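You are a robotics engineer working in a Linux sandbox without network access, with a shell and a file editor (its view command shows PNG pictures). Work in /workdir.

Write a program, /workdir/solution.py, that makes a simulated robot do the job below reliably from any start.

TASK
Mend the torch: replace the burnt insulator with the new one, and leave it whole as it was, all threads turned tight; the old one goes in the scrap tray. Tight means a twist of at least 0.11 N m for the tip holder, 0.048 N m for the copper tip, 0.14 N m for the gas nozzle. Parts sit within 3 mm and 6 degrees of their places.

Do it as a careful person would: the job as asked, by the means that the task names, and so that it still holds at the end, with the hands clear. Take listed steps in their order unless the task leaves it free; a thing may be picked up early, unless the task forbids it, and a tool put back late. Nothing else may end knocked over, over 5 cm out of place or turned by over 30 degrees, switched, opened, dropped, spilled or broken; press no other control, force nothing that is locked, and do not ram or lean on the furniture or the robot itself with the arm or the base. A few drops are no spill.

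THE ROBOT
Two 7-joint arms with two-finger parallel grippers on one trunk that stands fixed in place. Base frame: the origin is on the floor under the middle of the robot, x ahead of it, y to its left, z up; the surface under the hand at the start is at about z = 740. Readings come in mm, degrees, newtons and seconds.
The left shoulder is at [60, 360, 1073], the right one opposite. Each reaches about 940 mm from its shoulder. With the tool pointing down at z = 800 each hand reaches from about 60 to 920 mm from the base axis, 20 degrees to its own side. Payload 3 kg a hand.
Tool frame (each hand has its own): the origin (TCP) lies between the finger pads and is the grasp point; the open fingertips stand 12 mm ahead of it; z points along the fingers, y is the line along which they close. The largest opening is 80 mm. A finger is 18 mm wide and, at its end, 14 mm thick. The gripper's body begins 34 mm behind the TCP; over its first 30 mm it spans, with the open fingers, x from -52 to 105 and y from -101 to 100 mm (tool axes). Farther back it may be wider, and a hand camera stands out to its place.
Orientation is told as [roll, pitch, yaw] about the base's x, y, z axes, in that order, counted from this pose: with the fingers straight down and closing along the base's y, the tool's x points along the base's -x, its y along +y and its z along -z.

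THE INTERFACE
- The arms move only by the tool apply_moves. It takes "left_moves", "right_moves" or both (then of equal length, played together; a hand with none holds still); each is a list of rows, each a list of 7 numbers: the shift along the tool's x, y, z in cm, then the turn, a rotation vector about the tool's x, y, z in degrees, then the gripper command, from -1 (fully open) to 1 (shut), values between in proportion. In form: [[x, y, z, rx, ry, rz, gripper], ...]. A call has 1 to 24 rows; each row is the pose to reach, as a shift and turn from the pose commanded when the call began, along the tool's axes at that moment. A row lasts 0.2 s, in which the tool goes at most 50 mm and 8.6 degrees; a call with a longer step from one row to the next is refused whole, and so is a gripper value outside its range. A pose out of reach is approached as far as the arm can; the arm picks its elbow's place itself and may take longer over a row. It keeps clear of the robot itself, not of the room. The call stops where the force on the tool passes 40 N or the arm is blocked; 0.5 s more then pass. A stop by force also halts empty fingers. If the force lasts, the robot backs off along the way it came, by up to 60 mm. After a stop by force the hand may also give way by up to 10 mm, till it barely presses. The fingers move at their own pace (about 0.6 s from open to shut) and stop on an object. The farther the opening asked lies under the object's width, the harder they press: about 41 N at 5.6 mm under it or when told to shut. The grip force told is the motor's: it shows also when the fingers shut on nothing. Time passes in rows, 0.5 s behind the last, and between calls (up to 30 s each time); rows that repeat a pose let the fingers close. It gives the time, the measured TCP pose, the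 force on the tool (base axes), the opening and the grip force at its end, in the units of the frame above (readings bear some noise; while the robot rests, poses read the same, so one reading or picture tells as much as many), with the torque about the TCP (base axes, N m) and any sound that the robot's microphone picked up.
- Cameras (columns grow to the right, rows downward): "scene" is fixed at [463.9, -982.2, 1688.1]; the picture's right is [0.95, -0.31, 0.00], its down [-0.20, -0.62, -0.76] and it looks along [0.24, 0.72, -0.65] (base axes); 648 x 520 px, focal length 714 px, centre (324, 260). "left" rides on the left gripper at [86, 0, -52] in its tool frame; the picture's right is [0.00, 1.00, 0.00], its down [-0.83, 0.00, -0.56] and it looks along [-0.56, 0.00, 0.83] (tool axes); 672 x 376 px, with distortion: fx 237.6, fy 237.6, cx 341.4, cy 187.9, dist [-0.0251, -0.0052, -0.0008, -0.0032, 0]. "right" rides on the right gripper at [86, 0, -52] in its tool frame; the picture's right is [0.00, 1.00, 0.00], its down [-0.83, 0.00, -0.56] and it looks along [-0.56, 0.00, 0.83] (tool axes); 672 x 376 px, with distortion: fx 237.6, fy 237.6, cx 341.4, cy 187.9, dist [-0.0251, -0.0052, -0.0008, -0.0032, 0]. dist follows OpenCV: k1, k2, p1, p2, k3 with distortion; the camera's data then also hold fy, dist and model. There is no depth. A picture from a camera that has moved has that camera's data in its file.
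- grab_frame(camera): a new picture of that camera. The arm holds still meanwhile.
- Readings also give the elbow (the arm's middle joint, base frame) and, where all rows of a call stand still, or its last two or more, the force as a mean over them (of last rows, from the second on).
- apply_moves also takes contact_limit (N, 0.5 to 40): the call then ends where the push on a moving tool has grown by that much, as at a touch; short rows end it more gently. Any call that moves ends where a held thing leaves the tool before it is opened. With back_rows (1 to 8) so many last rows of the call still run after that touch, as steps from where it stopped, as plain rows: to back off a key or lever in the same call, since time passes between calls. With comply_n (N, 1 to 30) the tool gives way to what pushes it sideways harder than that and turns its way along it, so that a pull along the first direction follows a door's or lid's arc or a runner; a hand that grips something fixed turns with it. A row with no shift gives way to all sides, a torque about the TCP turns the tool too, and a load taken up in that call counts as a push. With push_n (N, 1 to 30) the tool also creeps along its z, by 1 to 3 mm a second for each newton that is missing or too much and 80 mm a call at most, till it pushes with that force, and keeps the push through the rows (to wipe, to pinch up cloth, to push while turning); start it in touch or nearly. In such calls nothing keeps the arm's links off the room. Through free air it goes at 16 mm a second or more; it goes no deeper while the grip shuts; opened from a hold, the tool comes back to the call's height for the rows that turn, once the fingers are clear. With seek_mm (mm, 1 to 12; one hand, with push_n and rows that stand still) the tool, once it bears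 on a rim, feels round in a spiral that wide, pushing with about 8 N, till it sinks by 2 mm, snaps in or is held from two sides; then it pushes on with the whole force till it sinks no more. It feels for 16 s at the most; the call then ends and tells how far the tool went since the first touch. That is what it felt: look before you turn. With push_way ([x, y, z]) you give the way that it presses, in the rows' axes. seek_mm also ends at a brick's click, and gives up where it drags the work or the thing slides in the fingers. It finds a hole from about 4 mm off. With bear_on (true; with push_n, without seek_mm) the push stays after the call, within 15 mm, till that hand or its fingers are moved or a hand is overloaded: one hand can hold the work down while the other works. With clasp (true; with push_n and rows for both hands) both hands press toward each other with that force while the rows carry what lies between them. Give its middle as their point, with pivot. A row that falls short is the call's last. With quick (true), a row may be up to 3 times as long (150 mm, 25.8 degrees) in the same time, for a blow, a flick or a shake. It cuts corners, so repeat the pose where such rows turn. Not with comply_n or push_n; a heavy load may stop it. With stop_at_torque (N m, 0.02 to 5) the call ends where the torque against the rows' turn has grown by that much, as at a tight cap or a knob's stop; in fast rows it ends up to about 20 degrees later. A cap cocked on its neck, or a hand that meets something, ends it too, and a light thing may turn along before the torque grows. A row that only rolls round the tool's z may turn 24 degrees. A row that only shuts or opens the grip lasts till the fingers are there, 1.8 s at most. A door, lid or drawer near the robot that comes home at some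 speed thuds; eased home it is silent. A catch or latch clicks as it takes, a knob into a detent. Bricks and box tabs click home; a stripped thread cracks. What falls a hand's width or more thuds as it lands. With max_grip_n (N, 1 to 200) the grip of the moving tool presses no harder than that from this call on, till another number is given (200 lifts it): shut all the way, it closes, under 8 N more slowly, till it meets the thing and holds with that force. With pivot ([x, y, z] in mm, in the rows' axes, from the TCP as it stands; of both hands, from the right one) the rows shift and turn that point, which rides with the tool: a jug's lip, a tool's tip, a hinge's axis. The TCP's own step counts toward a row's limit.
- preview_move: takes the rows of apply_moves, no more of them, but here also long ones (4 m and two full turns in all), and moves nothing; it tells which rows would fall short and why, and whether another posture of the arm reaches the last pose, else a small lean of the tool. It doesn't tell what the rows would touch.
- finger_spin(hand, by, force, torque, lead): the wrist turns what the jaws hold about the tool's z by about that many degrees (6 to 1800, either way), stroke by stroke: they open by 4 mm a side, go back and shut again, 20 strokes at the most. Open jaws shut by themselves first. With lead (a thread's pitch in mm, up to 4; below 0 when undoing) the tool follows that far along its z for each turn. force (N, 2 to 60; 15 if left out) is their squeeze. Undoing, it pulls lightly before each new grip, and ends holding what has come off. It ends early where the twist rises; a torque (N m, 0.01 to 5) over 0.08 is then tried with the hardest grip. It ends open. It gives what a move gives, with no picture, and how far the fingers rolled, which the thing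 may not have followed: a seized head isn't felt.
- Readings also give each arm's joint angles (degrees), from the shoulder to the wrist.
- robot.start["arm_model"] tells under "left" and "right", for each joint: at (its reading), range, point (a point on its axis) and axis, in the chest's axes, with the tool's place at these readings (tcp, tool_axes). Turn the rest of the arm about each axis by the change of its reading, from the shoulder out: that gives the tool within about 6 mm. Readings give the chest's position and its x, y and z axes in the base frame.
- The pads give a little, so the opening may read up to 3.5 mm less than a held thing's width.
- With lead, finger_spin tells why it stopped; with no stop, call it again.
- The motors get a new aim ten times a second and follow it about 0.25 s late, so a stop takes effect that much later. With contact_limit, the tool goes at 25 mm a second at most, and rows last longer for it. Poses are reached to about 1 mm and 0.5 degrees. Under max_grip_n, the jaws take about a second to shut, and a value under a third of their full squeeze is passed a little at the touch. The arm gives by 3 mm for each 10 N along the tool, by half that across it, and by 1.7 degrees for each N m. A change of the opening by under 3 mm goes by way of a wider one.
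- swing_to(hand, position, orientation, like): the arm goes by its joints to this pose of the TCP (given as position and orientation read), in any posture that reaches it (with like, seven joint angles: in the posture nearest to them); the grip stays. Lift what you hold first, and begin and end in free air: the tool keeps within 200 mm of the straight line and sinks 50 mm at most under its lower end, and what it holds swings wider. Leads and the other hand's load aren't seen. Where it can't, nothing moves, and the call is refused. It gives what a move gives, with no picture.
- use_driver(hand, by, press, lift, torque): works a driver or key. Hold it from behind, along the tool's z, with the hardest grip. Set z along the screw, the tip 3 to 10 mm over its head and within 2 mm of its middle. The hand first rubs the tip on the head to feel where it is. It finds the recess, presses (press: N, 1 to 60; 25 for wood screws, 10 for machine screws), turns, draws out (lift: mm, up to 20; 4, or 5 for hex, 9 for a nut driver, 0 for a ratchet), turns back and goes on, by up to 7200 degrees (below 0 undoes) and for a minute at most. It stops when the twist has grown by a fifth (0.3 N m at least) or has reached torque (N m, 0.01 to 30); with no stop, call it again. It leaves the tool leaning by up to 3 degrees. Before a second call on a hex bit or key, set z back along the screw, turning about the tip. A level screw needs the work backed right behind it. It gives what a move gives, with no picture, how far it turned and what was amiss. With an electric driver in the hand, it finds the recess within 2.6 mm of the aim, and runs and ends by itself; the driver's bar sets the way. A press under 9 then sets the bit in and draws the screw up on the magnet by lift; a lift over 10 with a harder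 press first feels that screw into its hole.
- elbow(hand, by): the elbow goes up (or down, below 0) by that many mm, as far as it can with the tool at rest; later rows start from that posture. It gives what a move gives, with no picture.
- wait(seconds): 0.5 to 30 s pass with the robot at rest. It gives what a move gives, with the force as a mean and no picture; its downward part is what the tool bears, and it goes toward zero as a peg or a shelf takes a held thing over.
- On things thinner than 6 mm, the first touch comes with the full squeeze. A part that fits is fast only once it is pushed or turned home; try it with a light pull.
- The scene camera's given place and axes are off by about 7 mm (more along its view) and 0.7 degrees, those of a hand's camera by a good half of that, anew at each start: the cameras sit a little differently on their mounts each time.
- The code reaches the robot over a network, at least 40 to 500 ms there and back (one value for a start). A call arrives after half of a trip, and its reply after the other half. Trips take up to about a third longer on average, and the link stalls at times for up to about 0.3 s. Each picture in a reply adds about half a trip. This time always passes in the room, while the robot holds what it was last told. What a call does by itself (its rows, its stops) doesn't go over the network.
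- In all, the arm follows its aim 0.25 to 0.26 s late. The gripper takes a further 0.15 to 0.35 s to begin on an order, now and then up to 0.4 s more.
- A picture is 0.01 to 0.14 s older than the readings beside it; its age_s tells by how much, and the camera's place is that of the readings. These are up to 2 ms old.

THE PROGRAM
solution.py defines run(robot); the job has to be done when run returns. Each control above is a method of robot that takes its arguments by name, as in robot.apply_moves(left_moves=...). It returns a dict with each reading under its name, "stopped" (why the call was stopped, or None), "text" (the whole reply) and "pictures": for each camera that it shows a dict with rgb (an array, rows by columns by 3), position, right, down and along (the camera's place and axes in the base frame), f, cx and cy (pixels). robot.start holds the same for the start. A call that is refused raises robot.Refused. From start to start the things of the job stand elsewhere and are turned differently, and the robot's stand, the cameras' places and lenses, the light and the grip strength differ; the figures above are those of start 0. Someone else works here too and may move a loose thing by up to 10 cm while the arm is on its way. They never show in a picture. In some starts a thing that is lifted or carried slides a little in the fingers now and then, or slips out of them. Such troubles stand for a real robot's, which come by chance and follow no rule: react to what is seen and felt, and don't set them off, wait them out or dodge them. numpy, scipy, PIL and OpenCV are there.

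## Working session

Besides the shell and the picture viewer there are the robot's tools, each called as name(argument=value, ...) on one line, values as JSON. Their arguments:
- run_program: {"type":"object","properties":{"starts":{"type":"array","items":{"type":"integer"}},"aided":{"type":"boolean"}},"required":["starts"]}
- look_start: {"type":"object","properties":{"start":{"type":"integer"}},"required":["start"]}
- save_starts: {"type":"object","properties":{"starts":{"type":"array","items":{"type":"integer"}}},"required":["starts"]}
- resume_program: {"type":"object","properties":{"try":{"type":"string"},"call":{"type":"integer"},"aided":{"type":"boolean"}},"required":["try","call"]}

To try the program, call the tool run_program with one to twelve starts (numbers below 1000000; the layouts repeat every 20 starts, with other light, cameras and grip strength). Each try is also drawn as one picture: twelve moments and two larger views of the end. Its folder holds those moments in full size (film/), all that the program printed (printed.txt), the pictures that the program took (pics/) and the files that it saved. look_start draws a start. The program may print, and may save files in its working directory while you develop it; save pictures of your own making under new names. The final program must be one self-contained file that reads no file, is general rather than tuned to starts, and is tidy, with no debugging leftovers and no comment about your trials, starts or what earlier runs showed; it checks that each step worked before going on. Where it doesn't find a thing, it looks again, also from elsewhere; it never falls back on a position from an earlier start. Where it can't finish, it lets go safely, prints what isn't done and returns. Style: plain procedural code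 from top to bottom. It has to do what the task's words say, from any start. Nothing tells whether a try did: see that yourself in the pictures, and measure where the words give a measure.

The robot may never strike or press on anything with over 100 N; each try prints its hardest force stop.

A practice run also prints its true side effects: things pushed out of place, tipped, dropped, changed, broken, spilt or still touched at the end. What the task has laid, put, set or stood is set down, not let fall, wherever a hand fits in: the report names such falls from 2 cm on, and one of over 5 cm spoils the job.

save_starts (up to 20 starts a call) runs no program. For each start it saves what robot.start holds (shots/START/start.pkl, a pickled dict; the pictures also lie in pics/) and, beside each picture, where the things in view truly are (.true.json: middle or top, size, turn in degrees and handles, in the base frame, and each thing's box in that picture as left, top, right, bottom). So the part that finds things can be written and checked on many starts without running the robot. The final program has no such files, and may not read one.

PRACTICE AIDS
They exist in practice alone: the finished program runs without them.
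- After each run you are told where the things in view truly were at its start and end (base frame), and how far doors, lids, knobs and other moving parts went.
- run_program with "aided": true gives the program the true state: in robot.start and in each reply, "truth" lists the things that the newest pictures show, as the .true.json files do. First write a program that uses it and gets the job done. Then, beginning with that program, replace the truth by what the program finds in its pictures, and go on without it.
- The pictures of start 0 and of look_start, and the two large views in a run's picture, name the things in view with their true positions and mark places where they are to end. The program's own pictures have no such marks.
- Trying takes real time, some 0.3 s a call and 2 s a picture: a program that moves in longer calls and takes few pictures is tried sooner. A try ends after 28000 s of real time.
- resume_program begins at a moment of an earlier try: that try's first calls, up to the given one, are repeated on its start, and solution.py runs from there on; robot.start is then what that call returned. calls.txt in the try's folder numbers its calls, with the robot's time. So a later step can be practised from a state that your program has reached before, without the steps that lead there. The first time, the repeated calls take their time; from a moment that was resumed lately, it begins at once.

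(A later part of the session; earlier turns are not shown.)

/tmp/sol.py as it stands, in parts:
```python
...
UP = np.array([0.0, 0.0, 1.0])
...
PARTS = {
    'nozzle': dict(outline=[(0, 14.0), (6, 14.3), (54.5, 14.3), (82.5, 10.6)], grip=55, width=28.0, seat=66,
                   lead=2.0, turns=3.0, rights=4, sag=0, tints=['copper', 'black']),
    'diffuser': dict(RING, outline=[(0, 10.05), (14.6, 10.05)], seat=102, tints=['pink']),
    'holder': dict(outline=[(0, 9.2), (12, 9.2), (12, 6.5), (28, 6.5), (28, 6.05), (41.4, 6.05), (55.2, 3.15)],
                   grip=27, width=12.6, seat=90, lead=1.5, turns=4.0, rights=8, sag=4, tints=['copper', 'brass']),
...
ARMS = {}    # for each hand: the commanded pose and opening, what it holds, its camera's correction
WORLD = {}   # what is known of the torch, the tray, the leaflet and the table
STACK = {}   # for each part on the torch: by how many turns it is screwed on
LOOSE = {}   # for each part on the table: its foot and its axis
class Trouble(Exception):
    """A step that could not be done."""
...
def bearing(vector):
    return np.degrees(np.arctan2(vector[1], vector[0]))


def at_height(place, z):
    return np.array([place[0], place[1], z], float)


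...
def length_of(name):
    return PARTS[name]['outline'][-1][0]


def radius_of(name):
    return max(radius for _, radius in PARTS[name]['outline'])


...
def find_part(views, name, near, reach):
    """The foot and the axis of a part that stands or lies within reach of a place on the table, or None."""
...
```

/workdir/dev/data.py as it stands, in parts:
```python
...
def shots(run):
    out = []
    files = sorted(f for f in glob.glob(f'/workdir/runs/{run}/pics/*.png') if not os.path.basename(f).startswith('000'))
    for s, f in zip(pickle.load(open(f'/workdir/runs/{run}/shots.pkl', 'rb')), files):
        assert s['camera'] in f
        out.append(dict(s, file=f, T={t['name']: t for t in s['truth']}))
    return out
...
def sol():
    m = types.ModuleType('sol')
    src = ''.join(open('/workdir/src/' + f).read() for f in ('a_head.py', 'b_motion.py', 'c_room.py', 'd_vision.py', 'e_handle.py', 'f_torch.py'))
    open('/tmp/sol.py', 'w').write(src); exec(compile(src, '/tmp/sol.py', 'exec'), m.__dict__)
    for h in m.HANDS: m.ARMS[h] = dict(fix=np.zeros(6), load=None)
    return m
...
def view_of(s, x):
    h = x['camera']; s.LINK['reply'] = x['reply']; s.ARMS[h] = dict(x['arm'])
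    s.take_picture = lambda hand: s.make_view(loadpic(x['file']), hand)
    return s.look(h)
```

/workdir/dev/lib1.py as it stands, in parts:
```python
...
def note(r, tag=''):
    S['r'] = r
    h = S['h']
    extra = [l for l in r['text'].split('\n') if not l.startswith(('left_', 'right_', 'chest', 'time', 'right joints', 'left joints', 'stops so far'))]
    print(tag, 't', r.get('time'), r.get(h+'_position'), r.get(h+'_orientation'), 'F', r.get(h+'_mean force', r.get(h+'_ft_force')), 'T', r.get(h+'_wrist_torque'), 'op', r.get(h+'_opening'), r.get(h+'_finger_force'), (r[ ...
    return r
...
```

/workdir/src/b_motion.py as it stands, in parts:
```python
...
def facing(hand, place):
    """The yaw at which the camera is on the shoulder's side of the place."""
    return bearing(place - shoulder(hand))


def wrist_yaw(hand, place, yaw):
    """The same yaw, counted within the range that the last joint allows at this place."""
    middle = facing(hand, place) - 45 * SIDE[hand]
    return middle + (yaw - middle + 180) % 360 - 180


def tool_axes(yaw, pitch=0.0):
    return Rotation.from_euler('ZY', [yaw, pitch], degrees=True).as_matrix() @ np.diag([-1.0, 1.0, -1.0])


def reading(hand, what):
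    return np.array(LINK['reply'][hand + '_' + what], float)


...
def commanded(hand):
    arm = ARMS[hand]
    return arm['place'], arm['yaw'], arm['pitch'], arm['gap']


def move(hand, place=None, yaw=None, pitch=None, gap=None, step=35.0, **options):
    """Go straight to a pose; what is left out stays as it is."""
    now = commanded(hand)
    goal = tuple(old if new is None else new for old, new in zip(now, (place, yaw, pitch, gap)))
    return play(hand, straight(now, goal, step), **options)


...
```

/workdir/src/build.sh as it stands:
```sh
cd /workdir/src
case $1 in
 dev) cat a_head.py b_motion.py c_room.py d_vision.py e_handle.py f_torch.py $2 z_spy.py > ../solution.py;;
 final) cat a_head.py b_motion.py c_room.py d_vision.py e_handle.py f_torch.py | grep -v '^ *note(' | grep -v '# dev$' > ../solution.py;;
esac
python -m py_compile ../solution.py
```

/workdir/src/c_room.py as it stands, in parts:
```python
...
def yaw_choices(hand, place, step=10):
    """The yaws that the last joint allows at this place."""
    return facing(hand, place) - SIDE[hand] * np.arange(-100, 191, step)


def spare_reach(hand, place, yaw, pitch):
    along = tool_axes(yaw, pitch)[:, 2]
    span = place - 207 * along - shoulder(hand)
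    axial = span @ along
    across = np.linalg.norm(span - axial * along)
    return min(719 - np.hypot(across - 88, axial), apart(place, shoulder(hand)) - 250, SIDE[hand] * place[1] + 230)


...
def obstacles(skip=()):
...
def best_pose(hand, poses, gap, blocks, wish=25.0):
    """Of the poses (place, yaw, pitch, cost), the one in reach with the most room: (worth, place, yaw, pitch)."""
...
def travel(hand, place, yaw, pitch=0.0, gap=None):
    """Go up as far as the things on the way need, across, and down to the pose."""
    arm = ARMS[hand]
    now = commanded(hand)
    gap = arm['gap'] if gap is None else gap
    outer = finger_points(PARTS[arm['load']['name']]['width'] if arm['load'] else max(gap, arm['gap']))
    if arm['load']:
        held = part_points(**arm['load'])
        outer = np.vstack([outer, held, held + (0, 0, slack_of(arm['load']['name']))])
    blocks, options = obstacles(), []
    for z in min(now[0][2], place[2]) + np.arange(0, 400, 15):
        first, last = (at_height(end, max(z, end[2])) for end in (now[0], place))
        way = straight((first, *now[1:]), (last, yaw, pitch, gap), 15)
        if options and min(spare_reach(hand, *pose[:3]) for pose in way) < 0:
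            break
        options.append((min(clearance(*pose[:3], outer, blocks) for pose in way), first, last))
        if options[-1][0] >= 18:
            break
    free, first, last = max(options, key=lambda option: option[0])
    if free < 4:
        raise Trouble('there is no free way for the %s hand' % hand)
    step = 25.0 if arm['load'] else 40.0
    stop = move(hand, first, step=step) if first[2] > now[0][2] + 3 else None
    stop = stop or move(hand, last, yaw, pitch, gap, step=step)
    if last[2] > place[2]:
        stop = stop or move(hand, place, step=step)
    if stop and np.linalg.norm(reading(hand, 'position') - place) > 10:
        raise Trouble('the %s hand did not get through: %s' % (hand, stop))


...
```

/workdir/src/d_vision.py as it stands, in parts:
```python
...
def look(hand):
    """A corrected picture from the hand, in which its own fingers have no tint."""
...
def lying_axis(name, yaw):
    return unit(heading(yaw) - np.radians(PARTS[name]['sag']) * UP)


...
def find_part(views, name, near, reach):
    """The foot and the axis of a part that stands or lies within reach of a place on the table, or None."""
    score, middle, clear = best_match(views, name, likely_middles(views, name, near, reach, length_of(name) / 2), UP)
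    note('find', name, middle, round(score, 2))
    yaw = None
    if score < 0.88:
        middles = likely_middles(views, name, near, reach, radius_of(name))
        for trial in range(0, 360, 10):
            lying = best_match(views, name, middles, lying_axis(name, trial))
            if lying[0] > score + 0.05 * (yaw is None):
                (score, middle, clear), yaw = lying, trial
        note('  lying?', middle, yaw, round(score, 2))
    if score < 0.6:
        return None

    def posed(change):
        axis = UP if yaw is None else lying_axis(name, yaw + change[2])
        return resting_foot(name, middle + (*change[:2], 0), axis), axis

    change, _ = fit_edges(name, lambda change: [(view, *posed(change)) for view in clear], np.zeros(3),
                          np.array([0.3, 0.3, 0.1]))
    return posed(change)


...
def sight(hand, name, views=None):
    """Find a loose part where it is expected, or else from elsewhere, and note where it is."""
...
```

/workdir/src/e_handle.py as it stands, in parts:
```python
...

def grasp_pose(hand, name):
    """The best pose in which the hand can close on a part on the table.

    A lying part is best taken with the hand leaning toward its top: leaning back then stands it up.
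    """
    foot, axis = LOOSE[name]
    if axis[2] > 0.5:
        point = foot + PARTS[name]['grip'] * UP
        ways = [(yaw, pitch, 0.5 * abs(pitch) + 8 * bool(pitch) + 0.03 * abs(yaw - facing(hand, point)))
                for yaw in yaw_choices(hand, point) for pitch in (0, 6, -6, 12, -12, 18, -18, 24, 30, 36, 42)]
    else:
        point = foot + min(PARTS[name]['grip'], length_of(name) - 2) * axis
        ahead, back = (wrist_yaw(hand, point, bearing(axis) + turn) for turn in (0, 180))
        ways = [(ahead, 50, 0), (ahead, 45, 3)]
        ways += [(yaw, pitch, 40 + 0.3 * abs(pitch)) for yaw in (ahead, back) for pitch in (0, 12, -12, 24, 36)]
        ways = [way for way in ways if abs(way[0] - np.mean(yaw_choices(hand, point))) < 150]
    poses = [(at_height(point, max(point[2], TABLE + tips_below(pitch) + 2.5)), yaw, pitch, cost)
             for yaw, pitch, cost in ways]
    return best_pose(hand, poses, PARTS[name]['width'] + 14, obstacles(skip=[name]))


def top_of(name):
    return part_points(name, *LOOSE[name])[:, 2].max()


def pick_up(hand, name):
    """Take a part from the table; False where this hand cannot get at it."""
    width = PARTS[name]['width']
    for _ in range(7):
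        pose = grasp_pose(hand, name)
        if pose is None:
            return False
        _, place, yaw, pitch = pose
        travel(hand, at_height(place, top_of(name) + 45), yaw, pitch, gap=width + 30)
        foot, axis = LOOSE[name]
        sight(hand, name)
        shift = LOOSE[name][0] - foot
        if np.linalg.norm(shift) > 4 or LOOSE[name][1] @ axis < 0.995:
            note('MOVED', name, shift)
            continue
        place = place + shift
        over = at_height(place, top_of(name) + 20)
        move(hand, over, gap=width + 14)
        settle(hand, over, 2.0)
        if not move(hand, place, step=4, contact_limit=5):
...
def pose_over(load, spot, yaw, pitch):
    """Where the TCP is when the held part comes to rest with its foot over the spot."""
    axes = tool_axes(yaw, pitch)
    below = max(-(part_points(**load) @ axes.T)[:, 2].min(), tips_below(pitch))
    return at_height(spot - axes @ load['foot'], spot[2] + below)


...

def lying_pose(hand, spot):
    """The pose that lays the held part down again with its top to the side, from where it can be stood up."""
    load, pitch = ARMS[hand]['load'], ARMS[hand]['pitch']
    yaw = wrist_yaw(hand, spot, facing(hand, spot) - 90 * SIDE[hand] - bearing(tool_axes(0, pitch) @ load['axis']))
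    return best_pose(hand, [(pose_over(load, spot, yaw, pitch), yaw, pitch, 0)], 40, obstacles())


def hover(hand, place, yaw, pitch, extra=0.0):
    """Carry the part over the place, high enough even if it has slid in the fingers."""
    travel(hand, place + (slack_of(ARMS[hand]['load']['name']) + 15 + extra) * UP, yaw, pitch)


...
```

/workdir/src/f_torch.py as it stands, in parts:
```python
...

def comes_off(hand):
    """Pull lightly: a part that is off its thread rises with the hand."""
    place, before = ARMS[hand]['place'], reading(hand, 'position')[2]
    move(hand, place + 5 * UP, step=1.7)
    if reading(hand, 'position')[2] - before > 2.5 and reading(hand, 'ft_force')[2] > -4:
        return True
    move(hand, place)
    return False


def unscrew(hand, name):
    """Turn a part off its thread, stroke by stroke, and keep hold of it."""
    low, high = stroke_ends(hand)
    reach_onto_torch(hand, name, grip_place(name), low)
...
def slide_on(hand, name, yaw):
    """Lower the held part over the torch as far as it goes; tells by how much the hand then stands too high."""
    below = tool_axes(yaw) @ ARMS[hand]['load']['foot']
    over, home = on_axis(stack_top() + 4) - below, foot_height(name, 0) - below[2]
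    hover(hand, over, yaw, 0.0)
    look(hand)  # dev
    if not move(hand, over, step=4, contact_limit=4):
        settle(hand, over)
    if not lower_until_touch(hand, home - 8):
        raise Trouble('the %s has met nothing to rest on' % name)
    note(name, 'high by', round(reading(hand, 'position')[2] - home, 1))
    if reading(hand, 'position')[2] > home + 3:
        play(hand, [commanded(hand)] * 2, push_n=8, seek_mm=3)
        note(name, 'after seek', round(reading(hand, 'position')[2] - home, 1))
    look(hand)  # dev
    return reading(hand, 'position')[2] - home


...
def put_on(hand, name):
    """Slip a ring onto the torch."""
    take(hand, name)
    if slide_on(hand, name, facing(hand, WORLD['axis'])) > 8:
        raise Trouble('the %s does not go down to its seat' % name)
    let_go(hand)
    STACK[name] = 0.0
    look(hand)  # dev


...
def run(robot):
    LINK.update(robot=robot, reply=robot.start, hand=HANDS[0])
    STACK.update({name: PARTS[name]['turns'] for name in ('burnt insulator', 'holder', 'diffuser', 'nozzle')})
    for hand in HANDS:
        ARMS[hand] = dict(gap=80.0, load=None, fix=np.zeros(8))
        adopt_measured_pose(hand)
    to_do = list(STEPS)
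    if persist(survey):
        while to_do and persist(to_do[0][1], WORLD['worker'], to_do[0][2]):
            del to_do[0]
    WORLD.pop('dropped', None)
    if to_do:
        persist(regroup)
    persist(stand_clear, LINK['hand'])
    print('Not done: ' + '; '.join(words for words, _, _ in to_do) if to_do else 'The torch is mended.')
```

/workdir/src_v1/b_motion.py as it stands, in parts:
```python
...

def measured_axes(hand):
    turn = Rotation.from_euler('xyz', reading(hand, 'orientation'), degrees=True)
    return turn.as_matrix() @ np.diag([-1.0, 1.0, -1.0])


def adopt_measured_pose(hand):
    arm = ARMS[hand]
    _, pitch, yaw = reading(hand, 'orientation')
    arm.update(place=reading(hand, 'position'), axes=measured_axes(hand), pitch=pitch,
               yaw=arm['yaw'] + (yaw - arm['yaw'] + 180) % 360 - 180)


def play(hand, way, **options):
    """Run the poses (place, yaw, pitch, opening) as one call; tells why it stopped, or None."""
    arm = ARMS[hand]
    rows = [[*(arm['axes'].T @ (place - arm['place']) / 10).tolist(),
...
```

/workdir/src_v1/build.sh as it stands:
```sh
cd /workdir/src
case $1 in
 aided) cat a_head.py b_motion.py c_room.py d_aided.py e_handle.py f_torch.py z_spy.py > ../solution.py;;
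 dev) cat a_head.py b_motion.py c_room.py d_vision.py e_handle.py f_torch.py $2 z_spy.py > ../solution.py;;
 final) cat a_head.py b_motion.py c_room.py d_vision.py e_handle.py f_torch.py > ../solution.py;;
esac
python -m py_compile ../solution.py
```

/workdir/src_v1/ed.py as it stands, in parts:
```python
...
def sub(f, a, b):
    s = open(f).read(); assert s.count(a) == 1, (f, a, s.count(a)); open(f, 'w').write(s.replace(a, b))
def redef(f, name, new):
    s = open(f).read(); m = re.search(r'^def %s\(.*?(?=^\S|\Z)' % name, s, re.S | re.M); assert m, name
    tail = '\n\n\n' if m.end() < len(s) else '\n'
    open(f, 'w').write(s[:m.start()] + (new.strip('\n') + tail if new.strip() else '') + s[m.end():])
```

```bash
cd /workdir && awk '/tighten_holder/{f=1} f{print; n++} n>95{exit}' runs/026_start34/log.txt | cut -c1-170 | grep -v "PIC"
```

```text
182 392 l travel<tighten_holder [617.3, 36.5, 916.4] [-0.3, -46.9, 18.1] F[1.4, 1.0, -0.9] T-0.04 op29.9/0  
183 394 l tighten_holder [638.0, 43.4, 866.4] [-0.1, -47.0, 18.0] F[-0.4, 0.2, 0.6] T0.04 op29.9/0  
184 395 l settle<tighten_holder [638.8, 42.5, 867.7] [-0.2, -47.0, 18.1] F[-0.3, 0.1, -0.8] T-0.01 op29.9/0  
185 398 l tighten_holder [660.3, 50.3, 845.1] [-0.1, -47.0, 18.1] F[0.0, -0.3, 0.3] T0.02 op29.9/0  
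186 400 l set_gap<tighten_holder [660.3, 50.0, 845.1] [-0.2, -47.0, 18.0] F[0.0, -1.1, -0.3] T-0.04 op17.6/53  
187 400 l turn_tight<tighten_holder [660.1, 49.9, 845.2] [-0.3, -47.1, 15.5] F[1.0, 1.1, 0.1] T-0.08 op17.3/53  
188 401 l turn_tight<tighten_holder [659.9, 49.8, 845.2] [0.0, -47.1, 12.6] F[0.6, 0.0, -3.8] T-0.17 op16.9/52  
189 402 l turn_tight<tighten_holder [658.9, 49.7, 845.4] [-0.1, -47.1, 10.5] F[0.1, -1.8, -4.1] T-0.05 op16.3/53  
190 403 l turn_tight<tighten_holder [658.8, 49.7, 845.4] [0.0, -47.1, 8.0] F[-1.2, 0.5, -3.7] T0.06 op16.1/53  
191 404 l turn_tight<tighten_holder [658.7, 49.7, 845.4] [0.0, -47.1, 5.6] F[-1.4, -2.1, -5.1] T0.04 op16.1/53  
192 404 l turn_tight<tighten_holder [658.8, 49.8, 845.4] [0.1, -47.0, 3.0] F[-3.9, 0.3, 0.0] T0.10 op16.1/53  
193 405 l turn_tight<tighten_holder [658.8, 49.8, 845.4] [0.2, -47.0, 0.6] F[-1.4, -1.9, -0.4] T0.10 op16.1/53  
194 406 l turn_tight<tighten_holder [658.6, 49.9, 845.5] [-0.3, -47.1, -1.4] F[-0.7, -2.1, -0.5] T0.13 op16.0/53  
195 407 l mean_twist<turn_tight<tighten_holder [658.6, 49.9, 845.5] [-0.3, -47.0, -1.6] F[-1.0, -0.2, 1.2] T0.09 op16.0/53  
196 408 l mean_twist<turn_tight<tighten_holder [658.6, 49.9, 845.5] [-0.3, -47.0, -1.7] F[-3.6, -1.3, -0.5] T0.00 op16.0/53  
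197 409 l turn_tight<tighten_holder [658.7, 50.0, 845.5] [-0.3, -46.9, -4.0] F[-4.7, -1.0, 0.0] T0.18 op16.0/53  
198 410 l mean_twist<turn_tight<tighten_holder [658.7, 50.0, 845.5] [-0.3, -46.8, -4.2] F[-3.4, 0.1, -0.6] T-0.01 op16.0/53  
199 411 l mean_twist<turn_tight<tighten_holder [658.7, 50.0, 845.5] [-0.2, -46.8, -4.3] F[-2.7, -0.3, 0.4] T0.08 op16.0/53  
200 412 l turn_tight<tighten_holder [658.7, 50.1, 845.5] [-0.4, -46.9, -6.4] F[-2.4, 1.6, -0.5] T0.24 op16.0/53  
201 414 l mean_twist<turn_tight<tighten_holder [658.6, 50.0, 845.5] [-0.3, -47.0, -6.7] F[0.8, 2.4, 0.5] T0.06 op16.0/53  
202 415 l mean_twist<turn_tight<tighten_holder [658.6, 50.1, 845.6] [-0.3, -47.0, -6.7] F[-1.5, 2.3, -0.6] T0.18 op16.0/53  
203 416 l turn_tight<tighten_holder [658.6, 50.1, 845.6] [-0.2, -46.9, -8.8] F[2.2, 2.3, 0.2] T0.28 op16.0/53  
204 417 l mean_twist<turn_tight<tighten_holder [658.6, 50.1, 845.6] [-0.2, -47.0, -9.0] F[1.6, 2.5, -0.1] T0.11 op16.0/53  
205 418 l mean_twist<turn_tight<tighten_holder [658.6, 50.1, 845.6] [-0.2, -47.0, -9.0] F[-0.1, 3.4, -0.7] T0.06 op16.0/53  
206 418 l turn_tight<tighten_holder [658.6, 50.1, 845.6] [-0.1, -46.9, -11.1] F[-4.2, 2.9, 0.1] T0.38 op16.1/53  
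207 420 l mean_twist<turn_tight<tighten_holder [658.6, 50.1, 845.6] [-0.2, -46.9, -11.4] F[-2.5, 4.1, -0.2] T0.13 op16.1/53  
208 421 l mean_twist<turn_tight<tighten_holder [658.7, 50.1, 845.7] [-0.2, -46.9, -11.5] F[-1.5, 4.0, 0.0] T0.19 op16.1/53  
209 422 l turn_tight<tighten_holder [658.7, 50.2, 845.7] [-0.1, -47.0, -13.7] F[-2.2, 5.3, -0.1] T0.35 op16.1/53  
210 423 l mean_twist<turn_tight<tighten_holder [658.7, 50.2, 845.7] [-0.2, -47.0, -14.0] F[-2.4, 2.6, -0.4] T0.28 op16.1/53  
211 424 l mean_twist<turn_tight<tighten_holder [658.7, 50.2, 845.7] [-0.2, -47.0, -14.0] F[-4.8, 4.8, -0.6] T0.21 op16.1/53  
212 426 l set_gap<tighten_holder [658.8, 50.2, 845.8] [-0.3, -47.0, -13.7] F[0.9, 0.3, -0.1] T-0.01 op29.9/0  
213 428 l tighten_holder [615.0, 61.1, 915.2] [-0.3, -47.0, -14.2] F[0.6, 0.2, 0.1] T0.00 op29.9/0  
214 430 l travel<reach_onto_torch<tighten [658.3, 50.1, 919.9] [-0.2, -0.1, 2.8] F[0.9, -1.3, 0.5] T0.01 op28.7/0  
215 433 l reach_onto_torch<tighten<tighten_tip [659.8, 49.6, 872.3] [-0.2, -0.2, 2.8] F[-0.5, 0.2, -0.4] T0.04 op28.7/0  
216 434 l set_gap<grip<tighten [659.8, 49.7, 872.5] [-0.1, -0.2, 2.8] F[0.8, 1.8, -0.5] T-0.01 op10.8/54  
217 435 l turn_tight<tighten<tighten_tip [659.8, 49.8, 872.5] [-0.1, -0.2, 0.7] F[0.1, -0.6, -0.6] T0.10 op11.5/53  
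218 436 l mean_twist<turn_tight<tighten [659.8, 49.8, 872.5] [-0.1, -0.2, 0.5] F[-0.4, 0.3, -0.7] T0.10 op11.5/53  
219 437 l mean_twist<turn_tight<tighten [659.8, 49.8, 872.5] [-0.1, -0.2, 0.5] F[-0.9, 0.4, -0.1] T0.04 op11.5/53  
220 438 l turn_tight<tighten<tighten_tip [659.7, 49.8, 872.6] [-0.1, -0.3, -2.0] F[2.9, -3.5, -0.3] T0.09 op11.5/54  
221 439 l mean_twist<turn_tight<tighten [659.7, 49.8, 872.6] [-0.1, -0.3, -2.0] F[3.1, -1.8, 0.3] T0.08 op11.5/53  
222 440 l mean_twist<turn_tight<tighten [659.7, 49.8, 872.6] [-0.1, -0.3, -2.0] F[2.9, -2.7, -0.2] T0.06 op11.5/54  
223 441 l turn_tight<tighten<tighten_tip [659.8, 49.8, 872.6] [-0.1, -0.3, -4.2] F[-0.6, -0.2, 0.1] T0.14 op11.5/53  
224 442 l mean_twist<turn_tight<tighten [659.8, 49.8, 872.6] [0.0, -0.3, -4.3] F[0.4, -0.4, 0.4] T0.15 op11.5/53  
225 443 l mean_twist<turn_tight<tighten [659.8, 49.8, 872.6] [-0.1, -0.3, -4.3] F[0.0, 0.3, -0.5] T0.15 op11.5/53  
226 445 l set_gap<leave_torch<tighten [659.8, 49.8, 872.6] [-0.1, -0.3, -4.8] F[0.0, -0.3, 0.2] T0.00 op26.2/0  
227 446 l leave_torch<tighten<tighten_tip [659.9, 48.7, 924.3] [0.0, -0.3, -4.8] F[0.5, -0.3, -0.3] T0.00 op26.2/0  
229 449 l travel<pick_up<fetch [480.6, -119.8, 875.3] [-0.2, 0.0, -48.5] F[-0.3, 1.4, -0.1] T0.02 op50.2/0  
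230 450 l travel<pick_up<fetch [481.7, -121.9, 797.6] [0.0, -0.1, -48.6] F[-0.9, -0.1, 0.0] T0.00 op50.2/0  
   # find diffuser [ 480.3 -120.7  747.3] 0.94
232 451 l pick_up<fetch<take [481.6, -120.6, 774.3] [0.0, -0.2, -48.6] F[0.2, 0.7, 0.5] T-0.01 op34.0/0  
233 453 l pick_up<fetch<take [481.5, -122.5, 754.5] [0.0, -0.1, -48.6] F[0.3, -0.5, -0.2] T-0.04 op34.0/0  
234 454 l settle<pick_up<fetch [481.4, -122.5, 754.6] [0.0, -0.2, -48.6] F[-0.9, 0.2, -0.4] T-0.04 op34.0/0  
235 455 l settle<pick_up<fetch [480.7, -122.1, 754.5] [0.0, -0.2, -48.6] F[0.3, -0.5, -0.9] T-0.02 op34.0/0  
236 456 l settle<pick_up<fetch [479.9, -120.1, 755.0] [0.0, -0.2, -48.6] F[-0.7, 0.2, -0.5] T0.03 op34.0/0  
237 458 l set_gap<pick_up<fetch [479.8, -120.3, 755.2] [0.0, -0.2, -48.6] F[0.2, -0.1, 0.6] T0.03 op19.3/31  
238 459 l pick_up<fetch<take [479.2, -120.8, 781.5] [0.0, -0.1, -48.6] F[0.6, -0.4, -0.7] T0.02 op19.3/31  
240 461 l travel<hover<slide_on [478.6, -117.3, 947.4] [0.0, -0.2, -48.6] F[0.4, 0.5, -0.4] T0.00 op19.3/30  
241 464 l travel<hover<slide_on [660.1, 53.3, 946.6] [-0.2, 0.0, -27.4] F[0.2, 0.4, 0.4] T0.01 op19.3/31  
242 465 l travel<hover<slide_on [659.5, 53.8, 930.8] [-0.2, -0.1, -27.4] F[0.3, -0.1, 1.3] T-0.01 op19.3/31  
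244 467 l slide_on<put_on [659.0, 52.1, 903.3] [-0.2, 0.0, -27.4] F[0.6, -0.6, 0.1] T0.00 op19.3/30  
245 468 l settle<slide_on<put_on [658.6, 51.0, 904.3] [-0.2, 0.0, -27.4] F[0.0, -0.2, 0.1] T-0.01 op19.3/31  
246 469 l settle<slide_on<put_on [658.0, 51.3, 904.3] [-0.2, 0.0, -27.4] F[0.3, -0.1, -0.7] T-0.02 op19.3/30  
247 470 l settle<slide_on<put_on [658.1, 49.9, 904.3] [-0.2, 0.0, -27.4] F[0.2, 0.4, 0.8] T0.02 op19.3/30  
248 471 l settle<slide_on<put_on [658.9, 51.1, 905.4] [-0.2, -0.1, -27.4] F[-0.7, -0.1, 0.5] T-0.03 op19.3/31  
249 472 l settle<slide_on<put_on [658.8, 49.8, 904.9] [-0.2, 0.0, -27.4] F[-0.1, 0.4, 0.3] T0.02 op19.3/30  
250 477 l lower_until_touch<slide_on<put_on [659.3, 49.7, 858.3] [-0.2, 0.0, -27.4] F[-0.5, -0.3, -0.2] T0.01 op19.3/31  
251 479 l lower_until_touch<slide_on<put_on [659.5, 49.6, 857.3] [-0.2, 0.0, -27.4] F[0.5, 0.4, -0.2] T-0.02 op19.3/31 row 3 : F changed by as much as was asked; the comm
   # diffuser high by 0.1
253 480 l set_gap<let_go<put_on [659.5, 49.6, 857.3] [-0.2, 0.0, -26.9] F[0.3, -0.9, -0.1] T0.02 op31.9/0  
254 482 l let_go<put_on [657.5, 50.2, 897.1] [-0.2, -0.1, -26.9] F[0.0, 0.2, 0.6] T0.01 op31.9/0  
256 483 l travel<pick_up<fetch [658.1, 50.8, 912.8] [-0.2, -0.1, -26.9] F[0.2, 0.4, -0.7] T0.00 op31.9/0  
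257 484 l travel<pick_up<fetch [490.4, 41.4, 910.9] [0.0, -0.4, -36.4] F[-0.2, 0.3, -0.2] T0.00 op58.0/0  
258 485 l travel<pick_up<fetch [491.0, 39.9, 865.3] [0.0, -0.2, -36.5] F[-0.3, -0.3, 1.3] T0.02 op58.0/0  
   # find nozzle [489.3  40.1 781.2] 0.95
260 487 l pick_up<fetch<take [489.9, 40.0, 841.3] [0.0, 0.0, -36.5] F[-0.4, 0.6, 0.2] T0.01 op41.9/0  
261 490 l pick_up<fetch<take [488.4, 38.2, 794.0] [-0.1, 0.0, -36.5] F[-0.7, 0.5, -0.5] T0.00 op41.9/0  
262 491 l settle<pick_up<fetch [489.6, 38.5, 793.6] [0.0, -0.1, -36.5] F[-0.9, 0.1, 0.1] T-0.01 op41.9/0  
263 492 l settle<pick_up<fetch [490.0, 38.8, 793.4] [-0.1, 0.0, -36.5] F[0.0, 0.5, 0.6] T-0.01 op41.9/0  
264 493 l settle<pick_up<fetch [490.3, 40.2, 794.7] [-0.1, 0.0, -36.5] F[0.5, 0.0, -0.4] T-0.02 op41.9/0  
265 495 l set_gap<pick_up<fetch [490.2, 40.1, 794.8] [0.0, -0.1, -36.5] F[0.6, 0.3, -0.5] T0.01 op28.4/27  
266 497 l pick_up<fetch<take [487.4, 41.0, 849.4] [-0.1, -0.1, -36.4] F[-0.3, 0.9, -2.6] T0.02 op28.4/27  
268 499 l travel<hover<slide_on [487.3, 39.8, 1015.5] [-0.1, 0.0, -36.4] F[1.1, 1.3, -2.2] T0.01 op28.4/27  
269 503 l travel<hover<slide_on [659.8, 51.6, 1015.7] [-0.3, 0.2, 62.7] F[0.6, 0.1, -1.5] T-0.02 op28.4/28  
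270 504 l travel<hover<slide_on [659.4, 50.7, 999.5] [-0.3, 0.2, 62.7] F[0.2, -0.1, -1.4] T-0.01 op28.4/27  
272 507 l slide_on<screw_on [661.0, 53.1, 945.1] [-0.3, 0.2, 62.7] F[0.1, -0.2, -1.4] T-0.03 op28.4/28  
273 508 l settle<slide_on<screw_on [660.0, 52.4, 944.2] [-0.3, 0.2, 62.7] F[1.2, 0.8, -0.9] T-0.04 op28.4/27  
274 509 l settle<slide_on<screw_on [658.9, 52.9, 944.6] [-0.3, 0.2, 62.7] F[-0.4, 0.0, -1.1] T0.03 op28.4/27  
```

```bash
cd /workdir/src && cp -r ../src ../src_v2 && cat > /tmp/e1.py <<'EOF'
from ed import *
sub('d_vision.py', "for trial in range(0, 360, 10):", "for trial in range(0, 360, min(10, int(250 / length_of(name)))):")

# resync of the book-keeping before each travel
redef('b_motion.py', 'adopt_measured_pose', '''
def measured_axes(hand):
    return Rotation.from_euler('xyz', reading(hand, 'orientation'), degrees=True).as_matrix() @ tool_axes(0)


def adopt_measured_pose(hand):
    place, (_, pitch, yaw) = reading(hand, 'position'), reading(hand, 'orientation')
    ARMS[hand].update(place=place, axes=measured_axes(hand), pitch=pitch, yaw=wrist_yaw(hand, place, yaw))


def has_strayed(hand):
    """Whether the free hand is away from its commanded pose: under load the robot resets its aim by itself."""
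    turn = Rotation.from_matrix(measured_axes(hand).T @ ARMS[hand]['axes']).magnitude()
    return np.degrees(turn) > 1.2 or np.linalg.norm(reading(hand, 'position') - ARMS[hand]['place']) > 4
''')
sub('c_room.py', """    arm = ARMS[hand]
    now = commanded(hand)
    gap = arm['gap'] if gap is None else gap
""", """    if has_strayed(hand):
        note('STRAYED', reading(hand, 'position') - ARMS[hand]['place'], reading(hand, 'orientation'), commanded(hand)[1:3])
        adopt_measured_pose(hand)
    arm, now = ARMS[hand], commanded(hand)
    gap = arm['gap'] if gap is None else gap
""")

sub('e_handle.py', """def grasp_pose(hand, name):""", """def grasp_pose(hand, name, foot, axis):""")
sub('e_handle.py', """    foot, axis = LOOSE[name]
    if axis[2] > 0.5:""", """    if axis[2] > 0.5:""")
sub('e_handle.py', """def pick_up(hand, name):""", '''def look_from_side(hand, place, yaw):
    """A picture across the direction of this yaw, if the hand can take one there: one alone tells distance badly."""
    yaws = [wrist_yaw(hand, place, yaw + turn) for turn in (90, -90, 60, -60)]
    pose = best_pose(hand, [(place + lift * UP, aside, 0.0, 0.1 * lift + 2 * k) for k, aside in enumerate(yaws)
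                            for lift in (0, 30, 60, 90) if can_turn(hand, place, aside)], 60.0, obstacles())
    if pose is None:
        return []
    travel(hand, *pose[1:], gap=60.0)
    return [look(hand)]


def pick_up(hand, name):''')
sub('e_handle.py', """        pose = grasp_pose(hand, name)
        if pose is None:
            return False
        _, place, yaw, pitch = pose
        travel(hand, at_height(place, top_of(name) + 45), yaw, pitch, gap=width + 30)
        foot, axis = LOOSE[name]
        sight(hand, name)
""", """        foot, axis = LOOSE[name]
        pose = grasp_pose(hand, name, foot, axis)
        if pose is None:
            return False
        _, place, yaw, pitch = pose
        views = look_from_side(hand, at_height(place, top_of(name) + 45), yaw)
        travel(hand, at_height(place, top_of(name) + 45), yaw, pitch, gap=width + 30)
        sight(hand, name, views + [look(hand)])
""")
sub('e_handle.py', "if abs(way[0] - np.mean(yaw_choices(hand, point))) < 150]", "if can_turn(hand, point, way[0])]")
sub('c_room.py', '''def spare_reach(''', '''def can_turn(hand, place, yaw):
    return abs(yaw - np.mean(yaw_choices(hand, place))) < 150


def spare_reach(''')
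redef('e_handle.py', 'lying_pose', '''
def lying_pose(hand, spot):
    """The pose that lays the held part down again, turned so that it can then be picked up best."""
    load, pitch, poses = ARMS[hand]['load'], ARMS[hand]['pitch'], []
    for yaw in yaw_choices(hand, spot, 20):
        axis = lying_axis(load['name'], bearing(tool_axes(yaw, pitch) @ load['axis']))
        grasp = grasp_pose(hand, load['name'], spot + radius_of(load['name']) * UP, axis)
        if grasp:
            poses.append((pose_over(load, spot, yaw, pitch), yaw, pitch, 25 - grasp[0]))
    return best_pose(hand, poses, PARTS[load['name']]['width'] + 12, obstacles())
''')

redef('f_torch.py', 'comes_off', '''
def comes_off(hand):
    """Pull lightly: a part that is off its thread rises with the hand."""
    place, before = ARMS[hand]['place'], reading(hand, 'position')[2]
    for lift in (5, 8, 11):
        move(hand, place + lift * UP, step=1.7)
        if reading(hand, 'ft_force')[2] < -4:
            break
        if reading(hand, 'position')[2] - before > 2.5:
            return True
    move(hand, place)
    return False
''')
sub('f_torch.py', '''as far as it goes; tells by how much the hand then stands too high."""''', '''down to its seat or its thread."""''')
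sub('f_torch.py', '''    return reading(hand, 'position')[2] - home
''', '''    if reading(hand, 'position')[2] > home + 8:
        raise Trouble('the %s does not go down to its seat' % name)
''')
sub('f_torch.py', '''    if slide_on(hand, name, facing(hand, WORLD['axis'])) > 8:
        raise Trouble('the %s does not go down to its seat' % name)
''', '''    slide_on(hand, name, facing(hand, WORLD['axis']))
''')
EOF
python /tmp/e1.py && grep -n "grasp_pose" *.py && bash build.sh dev; cat ../dev/data.py; cat ../dev/t_ly.py | head -60
```

```text
import pickle, json, cv2, glob, numpy as np, os
def loadpic(f):
    d = json.load(open(f.replace('.png', '.json'))); d['rgb'] = cv2.imread(f)[..., ::-1].copy()
    for k in ('position', 'right', 'down', 'along'): d[k] = np.array(d[k])
    return d
NAMES = {'nozzle': 'gas nozzle', 'diffuser': 'gas diffuser', 'holder': 'tip holder', 'burnt': 'burnt insulator', 'new': 'new insulator'}
def shots(run):
    out = []
    files = sorted(f for f in glob.glob(f'/workdir/runs/{run}/pics/*.png') if not os.path.basename(f).startswith('000'))
    for s, f in zip(pickle.load(open(f'/workdir/runs/{run}/shots.pkl', 'rb')), files):
        assert s['camera'] in f
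        out.append(dict(s, file=f, T={t['name']: t for t in s['truth']}))
    return out
def layout(k):
    k %= 20
    return json.load(open(f'/workdir/runs/{"012" if k<10 else "013"}_start{k}/survey.json'))
import types
def sol():
    m = types.ModuleType('sol')
    src = ''.join(open('/workdir/src/' + f).read() for f in ('a_head.py', 'b_motion.py', 'c_room.py', 'd_vision.py', 'e_handle.py', 'f_torch.py'))
    open('/tmp/sol.py', 'w').write(src); exec(compile(src, '/tmp/sol.py', 'exec'), m.__dict__)
    for h in m.HANDS: m.ARMS[h] = dict(fix=np.zeros(6), load=None)
    return m
def tile(s, view, name, foot, axis, size=260):
    uv = s.project(view, s.outline(name, view['at'], foot, axis, 2.0)[0][0]); c = (uv.max(0) + uv.min(0)) / 2; k = size / max(np.ptp(uv, axis=0)) / 1.4
    M = np.array([[k, 0, size / 2 - c[0] * k], [0, k, size / 2 - c[1] * k]]); im = cv2.warpAffine(view['rgb'], M, (size, size), flags=cv2.INTER_CUBIC)
    im = np.clip(im * 1.4, 0, 255).astype(np.uint8)
    for p in uv @ M[:, :2].T + M[:, 2]: cv2.circle(im, (int(round(p[0])), int(round(p[1]))), 1, (0, 255, 0), -1)
    return im
def sheet(ims, cols, out='/tmp/c.png'):
    ims = list(ims)
    while len(ims) % cols: ims.append(ims[0] * 0)
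    cv2.imwrite(out, np.vstack([np.hstack(ims[i:i + cols]) for i in range(0, len(ims), cols)])[..., ::-1])
np.set_printoptions(precision=2, suppress=True, linewidth=200)
RUNS = ('015_start0','021_start1','021_start2','021_start6','021_start8','021_start9','021_start18')
def pose_of(s, x):
    h = x['camera']
    return np.array(x['reply'][h + '_position']), s.Rotation.from_euler('xyz', x['reply'][h + '_orientation'], degrees=True).as_matrix() @ np.diag([-1., 1, -1])
def view_of(s, x):
    h = x['camera']; s.LINK['reply'] = x['reply']; s.ARMS[h] = dict(x['arm'])
    s.take_picture = lambda hand: s.make_view(loadpic(x['file']), hand)
    return s.look(h)
from data import *
s=sol(); ims=[]
for x in shots('026_start32'):
    if x['n'] in (278,280,297,311,317):
        v=view_of(s,x); T=x['T']['gas nozzle']; ax=s.heading(T['yaw']+90); foot=s.resting_foot('nozzle',np.array(T['centre']),ax)
        print(s.match(v,'nozzle',foot,ax), s.match(v,'nozzle',s.resting_foot('nozzle',np.array(T['centre']),-ax),-ax))
        ims.append(tile(s,v,'nozzle',foot,ax))
        ims.append(tile(s,dict(v,rgb=np.dstack([v['tints']['copper'],v['tints']['black'],v['tints']['pink']])*180),'nozzle',foot,ax))
sheet(ims,4)Traceback (most recent call last):
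  File "/tmp/e1.py", line 1, in <module>
    from ed import *
ModuleNotFoundError: No module named 'ed'
```

```bash
cd /workdir/src && PYTHONPATH=. python /tmp/e1.py && grep -n "grasp_pose" *.py && bash build.sh dev; cd ../dev; cat > t_ly2.py <<'EOF'
from data import *
import time
s=sol(); s.note=lambda *a: print('   ',*a)
for x in shots('026_start32'):
    if x['n'] >= 270 and 'gas nozzle' in x['T'] and x['where'].startswith('sight'):
        v=view_of(s,x); T=x['T']['gas nozzle']; s.WORLD.update(x['world'][0]); s.LOOSE.clear(); s.LOOSE.update(x['world'][1]); s.STACK.clear(); s.STACK.update(x['stack'])
        if 'nozzle' not in s.LOOSE: continue
        t=time.time(); f=s.find_part([v],'nozzle',s.LOOSE['nozzle'][0],130)
        print(x['n'],x['where'],T['centre'],T['yaw'],T['tilt'],f and (f[0]+41.25*f[1],s.bearing(f[1])),round(time.time()-t,1))
EOF
python t_ly2.py
```

```text
e_handle.py:19:def grasp_pose(hand, name, foot, axis):
e_handle.py:59:        pose = grasp_pose(hand, name, foot, axis)
e_handle.py:123:        grasp = grasp_pose(hand, load['name'], spot + radius_of(load['name']) * UP, axis)
    find nozzle [705.1  176.8  781.25] 0.27
      lying? [723.1 152.8 754.3] 306 0.73
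278 sight<find_dropped<regroup [722.0, 153.0, 755.0] -143.0 90 (array([723.56, 152.4 , 754.3 ]), np.float64(-53.249494231766604)) 2.9
    find nozzle [704.87 177.47 781.25] 0.32
      lying? [720.87 155.47 754.3 ] 306 0.92
280 sight<pick_up<fetch [722.0, 153.0, 755.0] -143.0 90 (array([720.82, 155.38, 754.3 ]), np.float64(-52.989423834183526)) 2.4
    find nozzle [704.03 176.32 781.25] 0.34
      lying? [722.03 152.32 754.3 ] 306 0.9
282 sight<pick_up<fetch [722.0, 153.0, 755.0] -143.0 90 (array([722.73, 152.36, 754.3 ]), np.float64(-53.554595703326555)) 2.4
    find nozzle [638.   190.   781.25] 0.28
      lying? [630.  164.  754.3] 255 0.9
297 sight<park<fetch [629.0, 162.0, 754.0] 164.0 90 (array([629.74, 164.41, 754.3 ]), np.float64(-105.47521908805079)) 2.3
    find nozzle [638.04 193.51 781.25] 0.33
      lying? [630.04 163.51 754.3 ] 255 0.89
299 sight<pick_up<fetch [629.0, 162.0, 754.0] 164.0 90 (array([628.77, 161.85, 754.3 ]), np.float64(-105.5569874273042)) 2.0
    find nozzle [638.   188.   781.25] 0.33
      lying? [630.  162.  754.3] 255 0.93
311 sight<park<fetch [630.0, 160.0, 754.0] 165.0 90 (array([629.8 , 160.15, 754.3 ]), np.float64(-105.29034847278068)) 2.1
    find nozzle [626.02 150.38 781.25] 0.45
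      lying? [630.02 160.38 754.3 ] 255 0.88
315 sight<pick_up<fetch [630.0, 160.0, 754.0] 165.0 90 (array([629.35, 159.43, 754.3 ]), np.float64(-105.23982558818636)) 1.9
    find nozzle [625.7  150.05 781.25] 0.44
      lying? [629.7  160.05 754.3 ] 255 0.9
317 sight<pick_up<fetch [630.0, 160.0, 754.0] 165.0 90 (array([629.34, 159.55, 754.3 ]), np.float64(-105.27145894508436)) 1.8
    find nozzle [646.   196.   781.25] 0.68
      lying? [646.   196.   781.25] None 0.68
329 sight<park<fetch [639.0, 199.0, 781.0] 115.0 180 (array([646.39, 195.82, 781.25]), np.float64(0.0)) 4.0
    find nozzle [642.39 197.82 781.25] 0.62
      lying? [642.39 197.82 781.25] None 0.62
331 sight<pick_up<fetch [639.0, 199.0, 781.0] 115.0 180 (array([642.97, 198.33, 781.25]), np.float64(0.0)) 2.9
    find nozzle [642.97 198.33 781.25] 0.63
      lying? [642.97 198.33 781.25] None 0.63
333 sight<pick_up<fetch [639.0, 199.0, 781.0] 115.0 180 (array([643.02, 197.83, 781.25]), np.float64(0.0)) 3.5
```

```bash
cd /workdir/src && cat > x_drop.py <<'EOF'


# ---------------------------------------------------------------- dev: test of the recovery, by opening the fingers
_send, _take_load, _run0 = send, take_load, run
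_PLAN, _COUNT = {}, {}
def take_load(hand, name, foot, axis):
    _take_load(hand, name, foot, axis)
    _COUNT[name] = (_COUNT.get(name, (0, 0))[0] + 1, 0)
def send(hand, way, **options):
    load = ARMS[hand]['load']
    if load and way[-1][3] == 0:
        name = load['name']
        _COUNT[name] = (_COUNT[name][0], _COUNT[name][1] + 1)
        if _PLAN.get(name) == _COUNT[name]:
            del _PLAN[name]
            note('TEST DROP', name, _COUNT[name], reading(hand, 'position'))
            pose = commanded(hand)[:3]
            _send(hand, [(*pose, PARTS[name]['width'] + 6)] * 2)
            _send(hand, [(*pose, 0)] * 4)
    return _send(hand, way, **options)
def run(robot):
    rng = np.random.default_rng(int(robot.start['pictures']['scene']['rgb'].sum()))
    for name in PARTS:
        if rng.random() < 0.7:
            _PLAN[name] = (int(rng.integers(1, 3)) if 'insulator' not in name else 1, int(rng.integers(2, 5)))
    note('PLAN', _PLAN)
    _run0(robot)
EOF
bash build.sh dev x_drop.py
```

```text
(no output)
```

run_program(starts=[40,41,42,43,44,45], aided=true)

```text
start 40: the program ran to its end; ended at 903 s after 388 calls; force stops 0; side effects: none; picture: runs/027_start40/film.png
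truly, at the start (base frame, mm): new insulator middle [674.0, -246.0, 746.0], turned 96.0 degrees; gas nozzle middle [760.0, -100.0, 847.0], turned -90.0 degrees; scrap top [766.0, 59.0, 744.0], turned -178.0 degrees; scrap tray middle [766.0, 59.0, 755.0], turned -178.0 degrees
truly, at the end (base frame, mm): new insulator middle [760.0, -99.0, 824.0], turned 115.0 degrees; copper tip middle [760.0, -100.0, 870.0], turned 75.0 degrees; gas nozzle middle [760.0, -100.0, 847.0], turned -78.0 degrees; burnt insulator middle [765.0, 56.0, 750.0], turned -49.0 degrees; scrap top [766.0, 59.0, 744.0], turned -178.0 degrees
PLAN {'burnt insulator': (1, 2), 'new insulator': (1, 4)}
TEST DROP burnt insulator (1, 2) [759.6 -99.3 871.1]
Trouble: the burnt insulator slipped from the fingers
TEST DROP new insulator (1, 4) [759.8 -98.6 881.1]
Trouble: the new insulator slipped from the fingers
MOVED new insulator [-7.9 -8.1 10.1]
MOVED new insulator [-0.  -1.8 10.1]
The torch is mended.

start 41: the program ran to its end; ended at 726 s after 391 calls; force stops 0; side effects: none; picture: runs/027_start41/film.png
truly, at the start (base frame, mm): new insulator middle [841.0, 0.0, 746.0], turned 108.0 degrees; gas nozzle middle [810.0, -100.0, 847.0], turned -90.0 degrees; scrap top [713.0, -59.0, 744.0], turned -86.0 degrees; scrap tray middle [713.0, -59.0, 755.0], turned -86.0 degrees
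truly, at the end (base frame, mm): new insulator middle [810.0, -100.0, 824.0], turned -65.0 degrees; copper tip middle [810.0, -100.0, 870.0], turned 79.0 degrees; gas nozzle middle [810.0, -100.0, 847.0], turned -87.0 degrees; burnt insulator middle [715.0, -59.0, 750.0], turned -86.0 degrees; scrap top [713.0, -59.0, 744.0], turned -86.0 degrees
PLAN {'diffuser': (2, 3), 'holder': (1, 3), 'burnt insulator': (1, 3), 'new insulator': (1, 4)}
TEST DROP holder (1, 3) [ 810.1 -100.4  931.6]
Trouble: the holder slipped from the fingers
TEST DROP burnt insulator (1, 3) [ 809.5 -100.8  891.1]
Trouble: the burnt insulator slipped from the fingers
TEST DROP new insulator (1, 4) [ 717.2 -365.5  888.7]
Trouble: the new insulator slipped from the fingers
TEST DROP diffuser (2, 3) [ 530.2 -103.4  947.1]
Trouble: the diffuser slipped from the fingers
SLID diffuser [ 0.3 -1.3  2.2] 1 pic 321
The torch is mended.

start 42: the program ran to its end; ended at 751 s after 362 calls; force stops 0; side effects: none; picture: runs/027_start42/film.png
truly, at the start (base frame, mm): new insulator middle [535.0, -206.0, 746.0], turned 121.0 degrees; gas nozzle middle [760.0, -100.0, 847.0], turned -90.0 degrees; scrap top [676.0, -79.0, 744.0], turned 70.0 degrees
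truly, at the end (base frame, mm): copper tip middle [760.0, -100.0, 870.0], turned -90.0 degrees; gas nozzle middle [760.0, -100.0, 847.0], turned -88.0 degrees; burnt insulator middle [678.0, -78.0, 750.0], turned -128.0 degrees; scrap top [676.0, -79.0, 744.0], turned 70.0 degrees
PLAN {'nozzle': (1, 3), 'diffuser': (2, 4), 'holder': (2, 4), 'burnt insulator': (1, 3)}
SLID nozzle [-0.6 -0.2  3.3] 0 pic 49
TEST DROP nozzle (1, 3) [ 760.8  -99.9 1004.6]
Trouble: the nozzle slipped from the fingers
TEST DROP burnt insulator (1, 3) [ 759.9 -101.1  891.3]
Trouble: the burnt insulator slipped from the fingers
TEST DROP holder (2, 4) [761.7 -98.3 928.8]
Trouble: the holder slipped from the fingers
Trouble: the holder does not come off
TEST DROP diffuser (2, 4) [760.  -99.9 946. ]
Trouble: the diffuser slipped from the fingers
The torch is mended.

start 43: the program ran to its end; ended at 741 s after 399 calls; force stops 0; side effects: none; picture: runs/027_start43/film.png
truly, at the start (base frame, mm): new insulator middle [864.0, 39.0, 746.0], turned 17.0 degrees; copper tip middle [810.0, -100.0, 870.0], turned -90.0 degrees; gas nozzle middle [810.0, -100.0, 847.0], turned -90.0 degrees; scrap top [702.0, -58.0, 744.0], turned -94.0 degrees
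truly, at the end (base frame, mm): new insulator middle [810.0, -100.0, 824.0], turned 115.0 degrees; gas diffuser middle [810.0, -100.0, 849.0], turned -85.0 degrees; tip holder middle [810.0, -100.0, 844.0], turned 73.0 degrees; copper tip middle [810.0, -100.0, 870.0], turned 73.0 degrees; gas nozzle middle [810.0, -100.0, 847.0], turned -87.0 degrees; burnt insulator middle [703.0, -57.0, 750.0], turned -117.0 degrees; scrap top [702.0, -58.0, 744.0], turned -94.0 degrees
PLAN {'nozzle': (2, 4), 'diffuser': (1, 2), 'holder': (1, 4), 'burnt insulator': (1, 2), 'new insulator': (1, 3)}
TEST DROP diffuser (1, 2) [ 809.5 -100.4  921.7]
Trouble: the diffuser slipped from the fingers
TEST DROP holder (1, 4) [580.5 119.1 933.6]
Trouble: the holder slipped from the fingers
TEST DROP burnt insulator (1, 2) [809.2 -99.3 871.5]
Trouble: the burnt insulator slipped from the fingers
TEST DROP new insulator (1, 3) [459.9  61.6 799.4]
Trouble: the new insulator slipped from the fingers
TEST DROP nozzle (2, 4) [ 809.7 -100.7  998.5]
Trouble: the nozzle slipped from the fingers
The torch is mended.

start 44: the program ran to its end; ended at 607 s after 314 calls; force stops 0; side effects: none; picture: runs/027_start44/film.png
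truly, at the start (base frame, mm): new insulator middle [794.0, -89.0, 746.0], turned 56.0 degrees; copper tip middle [710.0, -50.0, 870.0], turned -90.0 degrees; gas nozzle middle [710.0, -50.0, 847.0], turned -90.0 degrees; scrap top [739.0, 54.0, 744.0], turned 112.0 degrees; scrap tray middle [739.0, 54.0, 755.0], turned 112.0 degrees
truly, at the end (base frame, mm): new insulator middle [709.0, -50.0, 824.0], turned 79.0 degrees; copper tip middle [710.0, -50.0, 870.0], turned 63.0 degrees; gas nozzle middle [710.0, -50.0, 847.0], turned -79.0 degrees; burnt insulator middle [738.0, 53.0, 750.0], turned -86.0 degrees; scrap top [739.0, 54.0, 744.0], turned 112.0 degrees
PLAN {'nozzle': (1, 4), 'burnt insulator': (1, 3)}
TEST DROP nozzle (1, 4) [ 559.7   -0.3 1004.4]
Trouble: the nozzle slipped from the fingers
TEST DROP burnt insulator (1, 3) [709.8 -50.2 893.1]
Trouble: the burnt insulator slipped from the fingers
The torch is mended.

start 45: the program ran to its end; ended at 810 s after 429 calls; force stops 0; side effects: none; picture: runs/027_start45/film.png
truly, at the start (base frame, mm): new insulator middle [832.0, -80.0, 746.0], turned 92.0 degrees; gas nozzle middle [760.0, 0.0, 847.0], turned -90.0 degrees; scrap top [647.0, 103.0, 744.0], turned -24.0 degrees; scrap tray middle [647.0, 103.0, 755.0], turned -24.0 degrees
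truly, at the end (base frame, mm): new insulator middle [759.0, -1.0, 824.0], turned -46.0 degrees; copper tip middle [760.0, 0.0, 870.0], turned 65.0 degrees; gas nozzle middle [760.0, 0.0, 847.0], turned -16.0 degrees; burnt insulator middle [650.0, 102.0, 750.0], turned -86.0 degrees; scrap top [647.0, 103.0, 744.0], turned -24.0 degrees
PLAN {'nozzle': (1, 4), 'diffuser': (1, 3), 'holder': (2, 3), 'burnt insulator': (1, 3), 'new insulator': (1, 2)}
TEST DROP nozzle (1, 4) [ 579.7  -70.2 1003.9]
Trouble: the nozzle slipped from the fingers
TEST DROP diffuser (1, 3) [760.8  -0.2 936.4]
Trouble: the diffuser slipped from the fingers
TEST DROP burnt insulator (1, 3) [759.8  -1.2 891.4]
Trouble: the burnt insulator slipped from the fingers
TEST DROP new insulator (1, 2) [832.2 -79.6 779.1]
Trouble: the new insulator slipped from the fingers
TEST DROP holder (2, 3) [459.   -0.9 927.7]
Trouble: the holder slipped from the fingers
MOVED holder [-3.8 -3.6  0. ]
The torch is mended.
```

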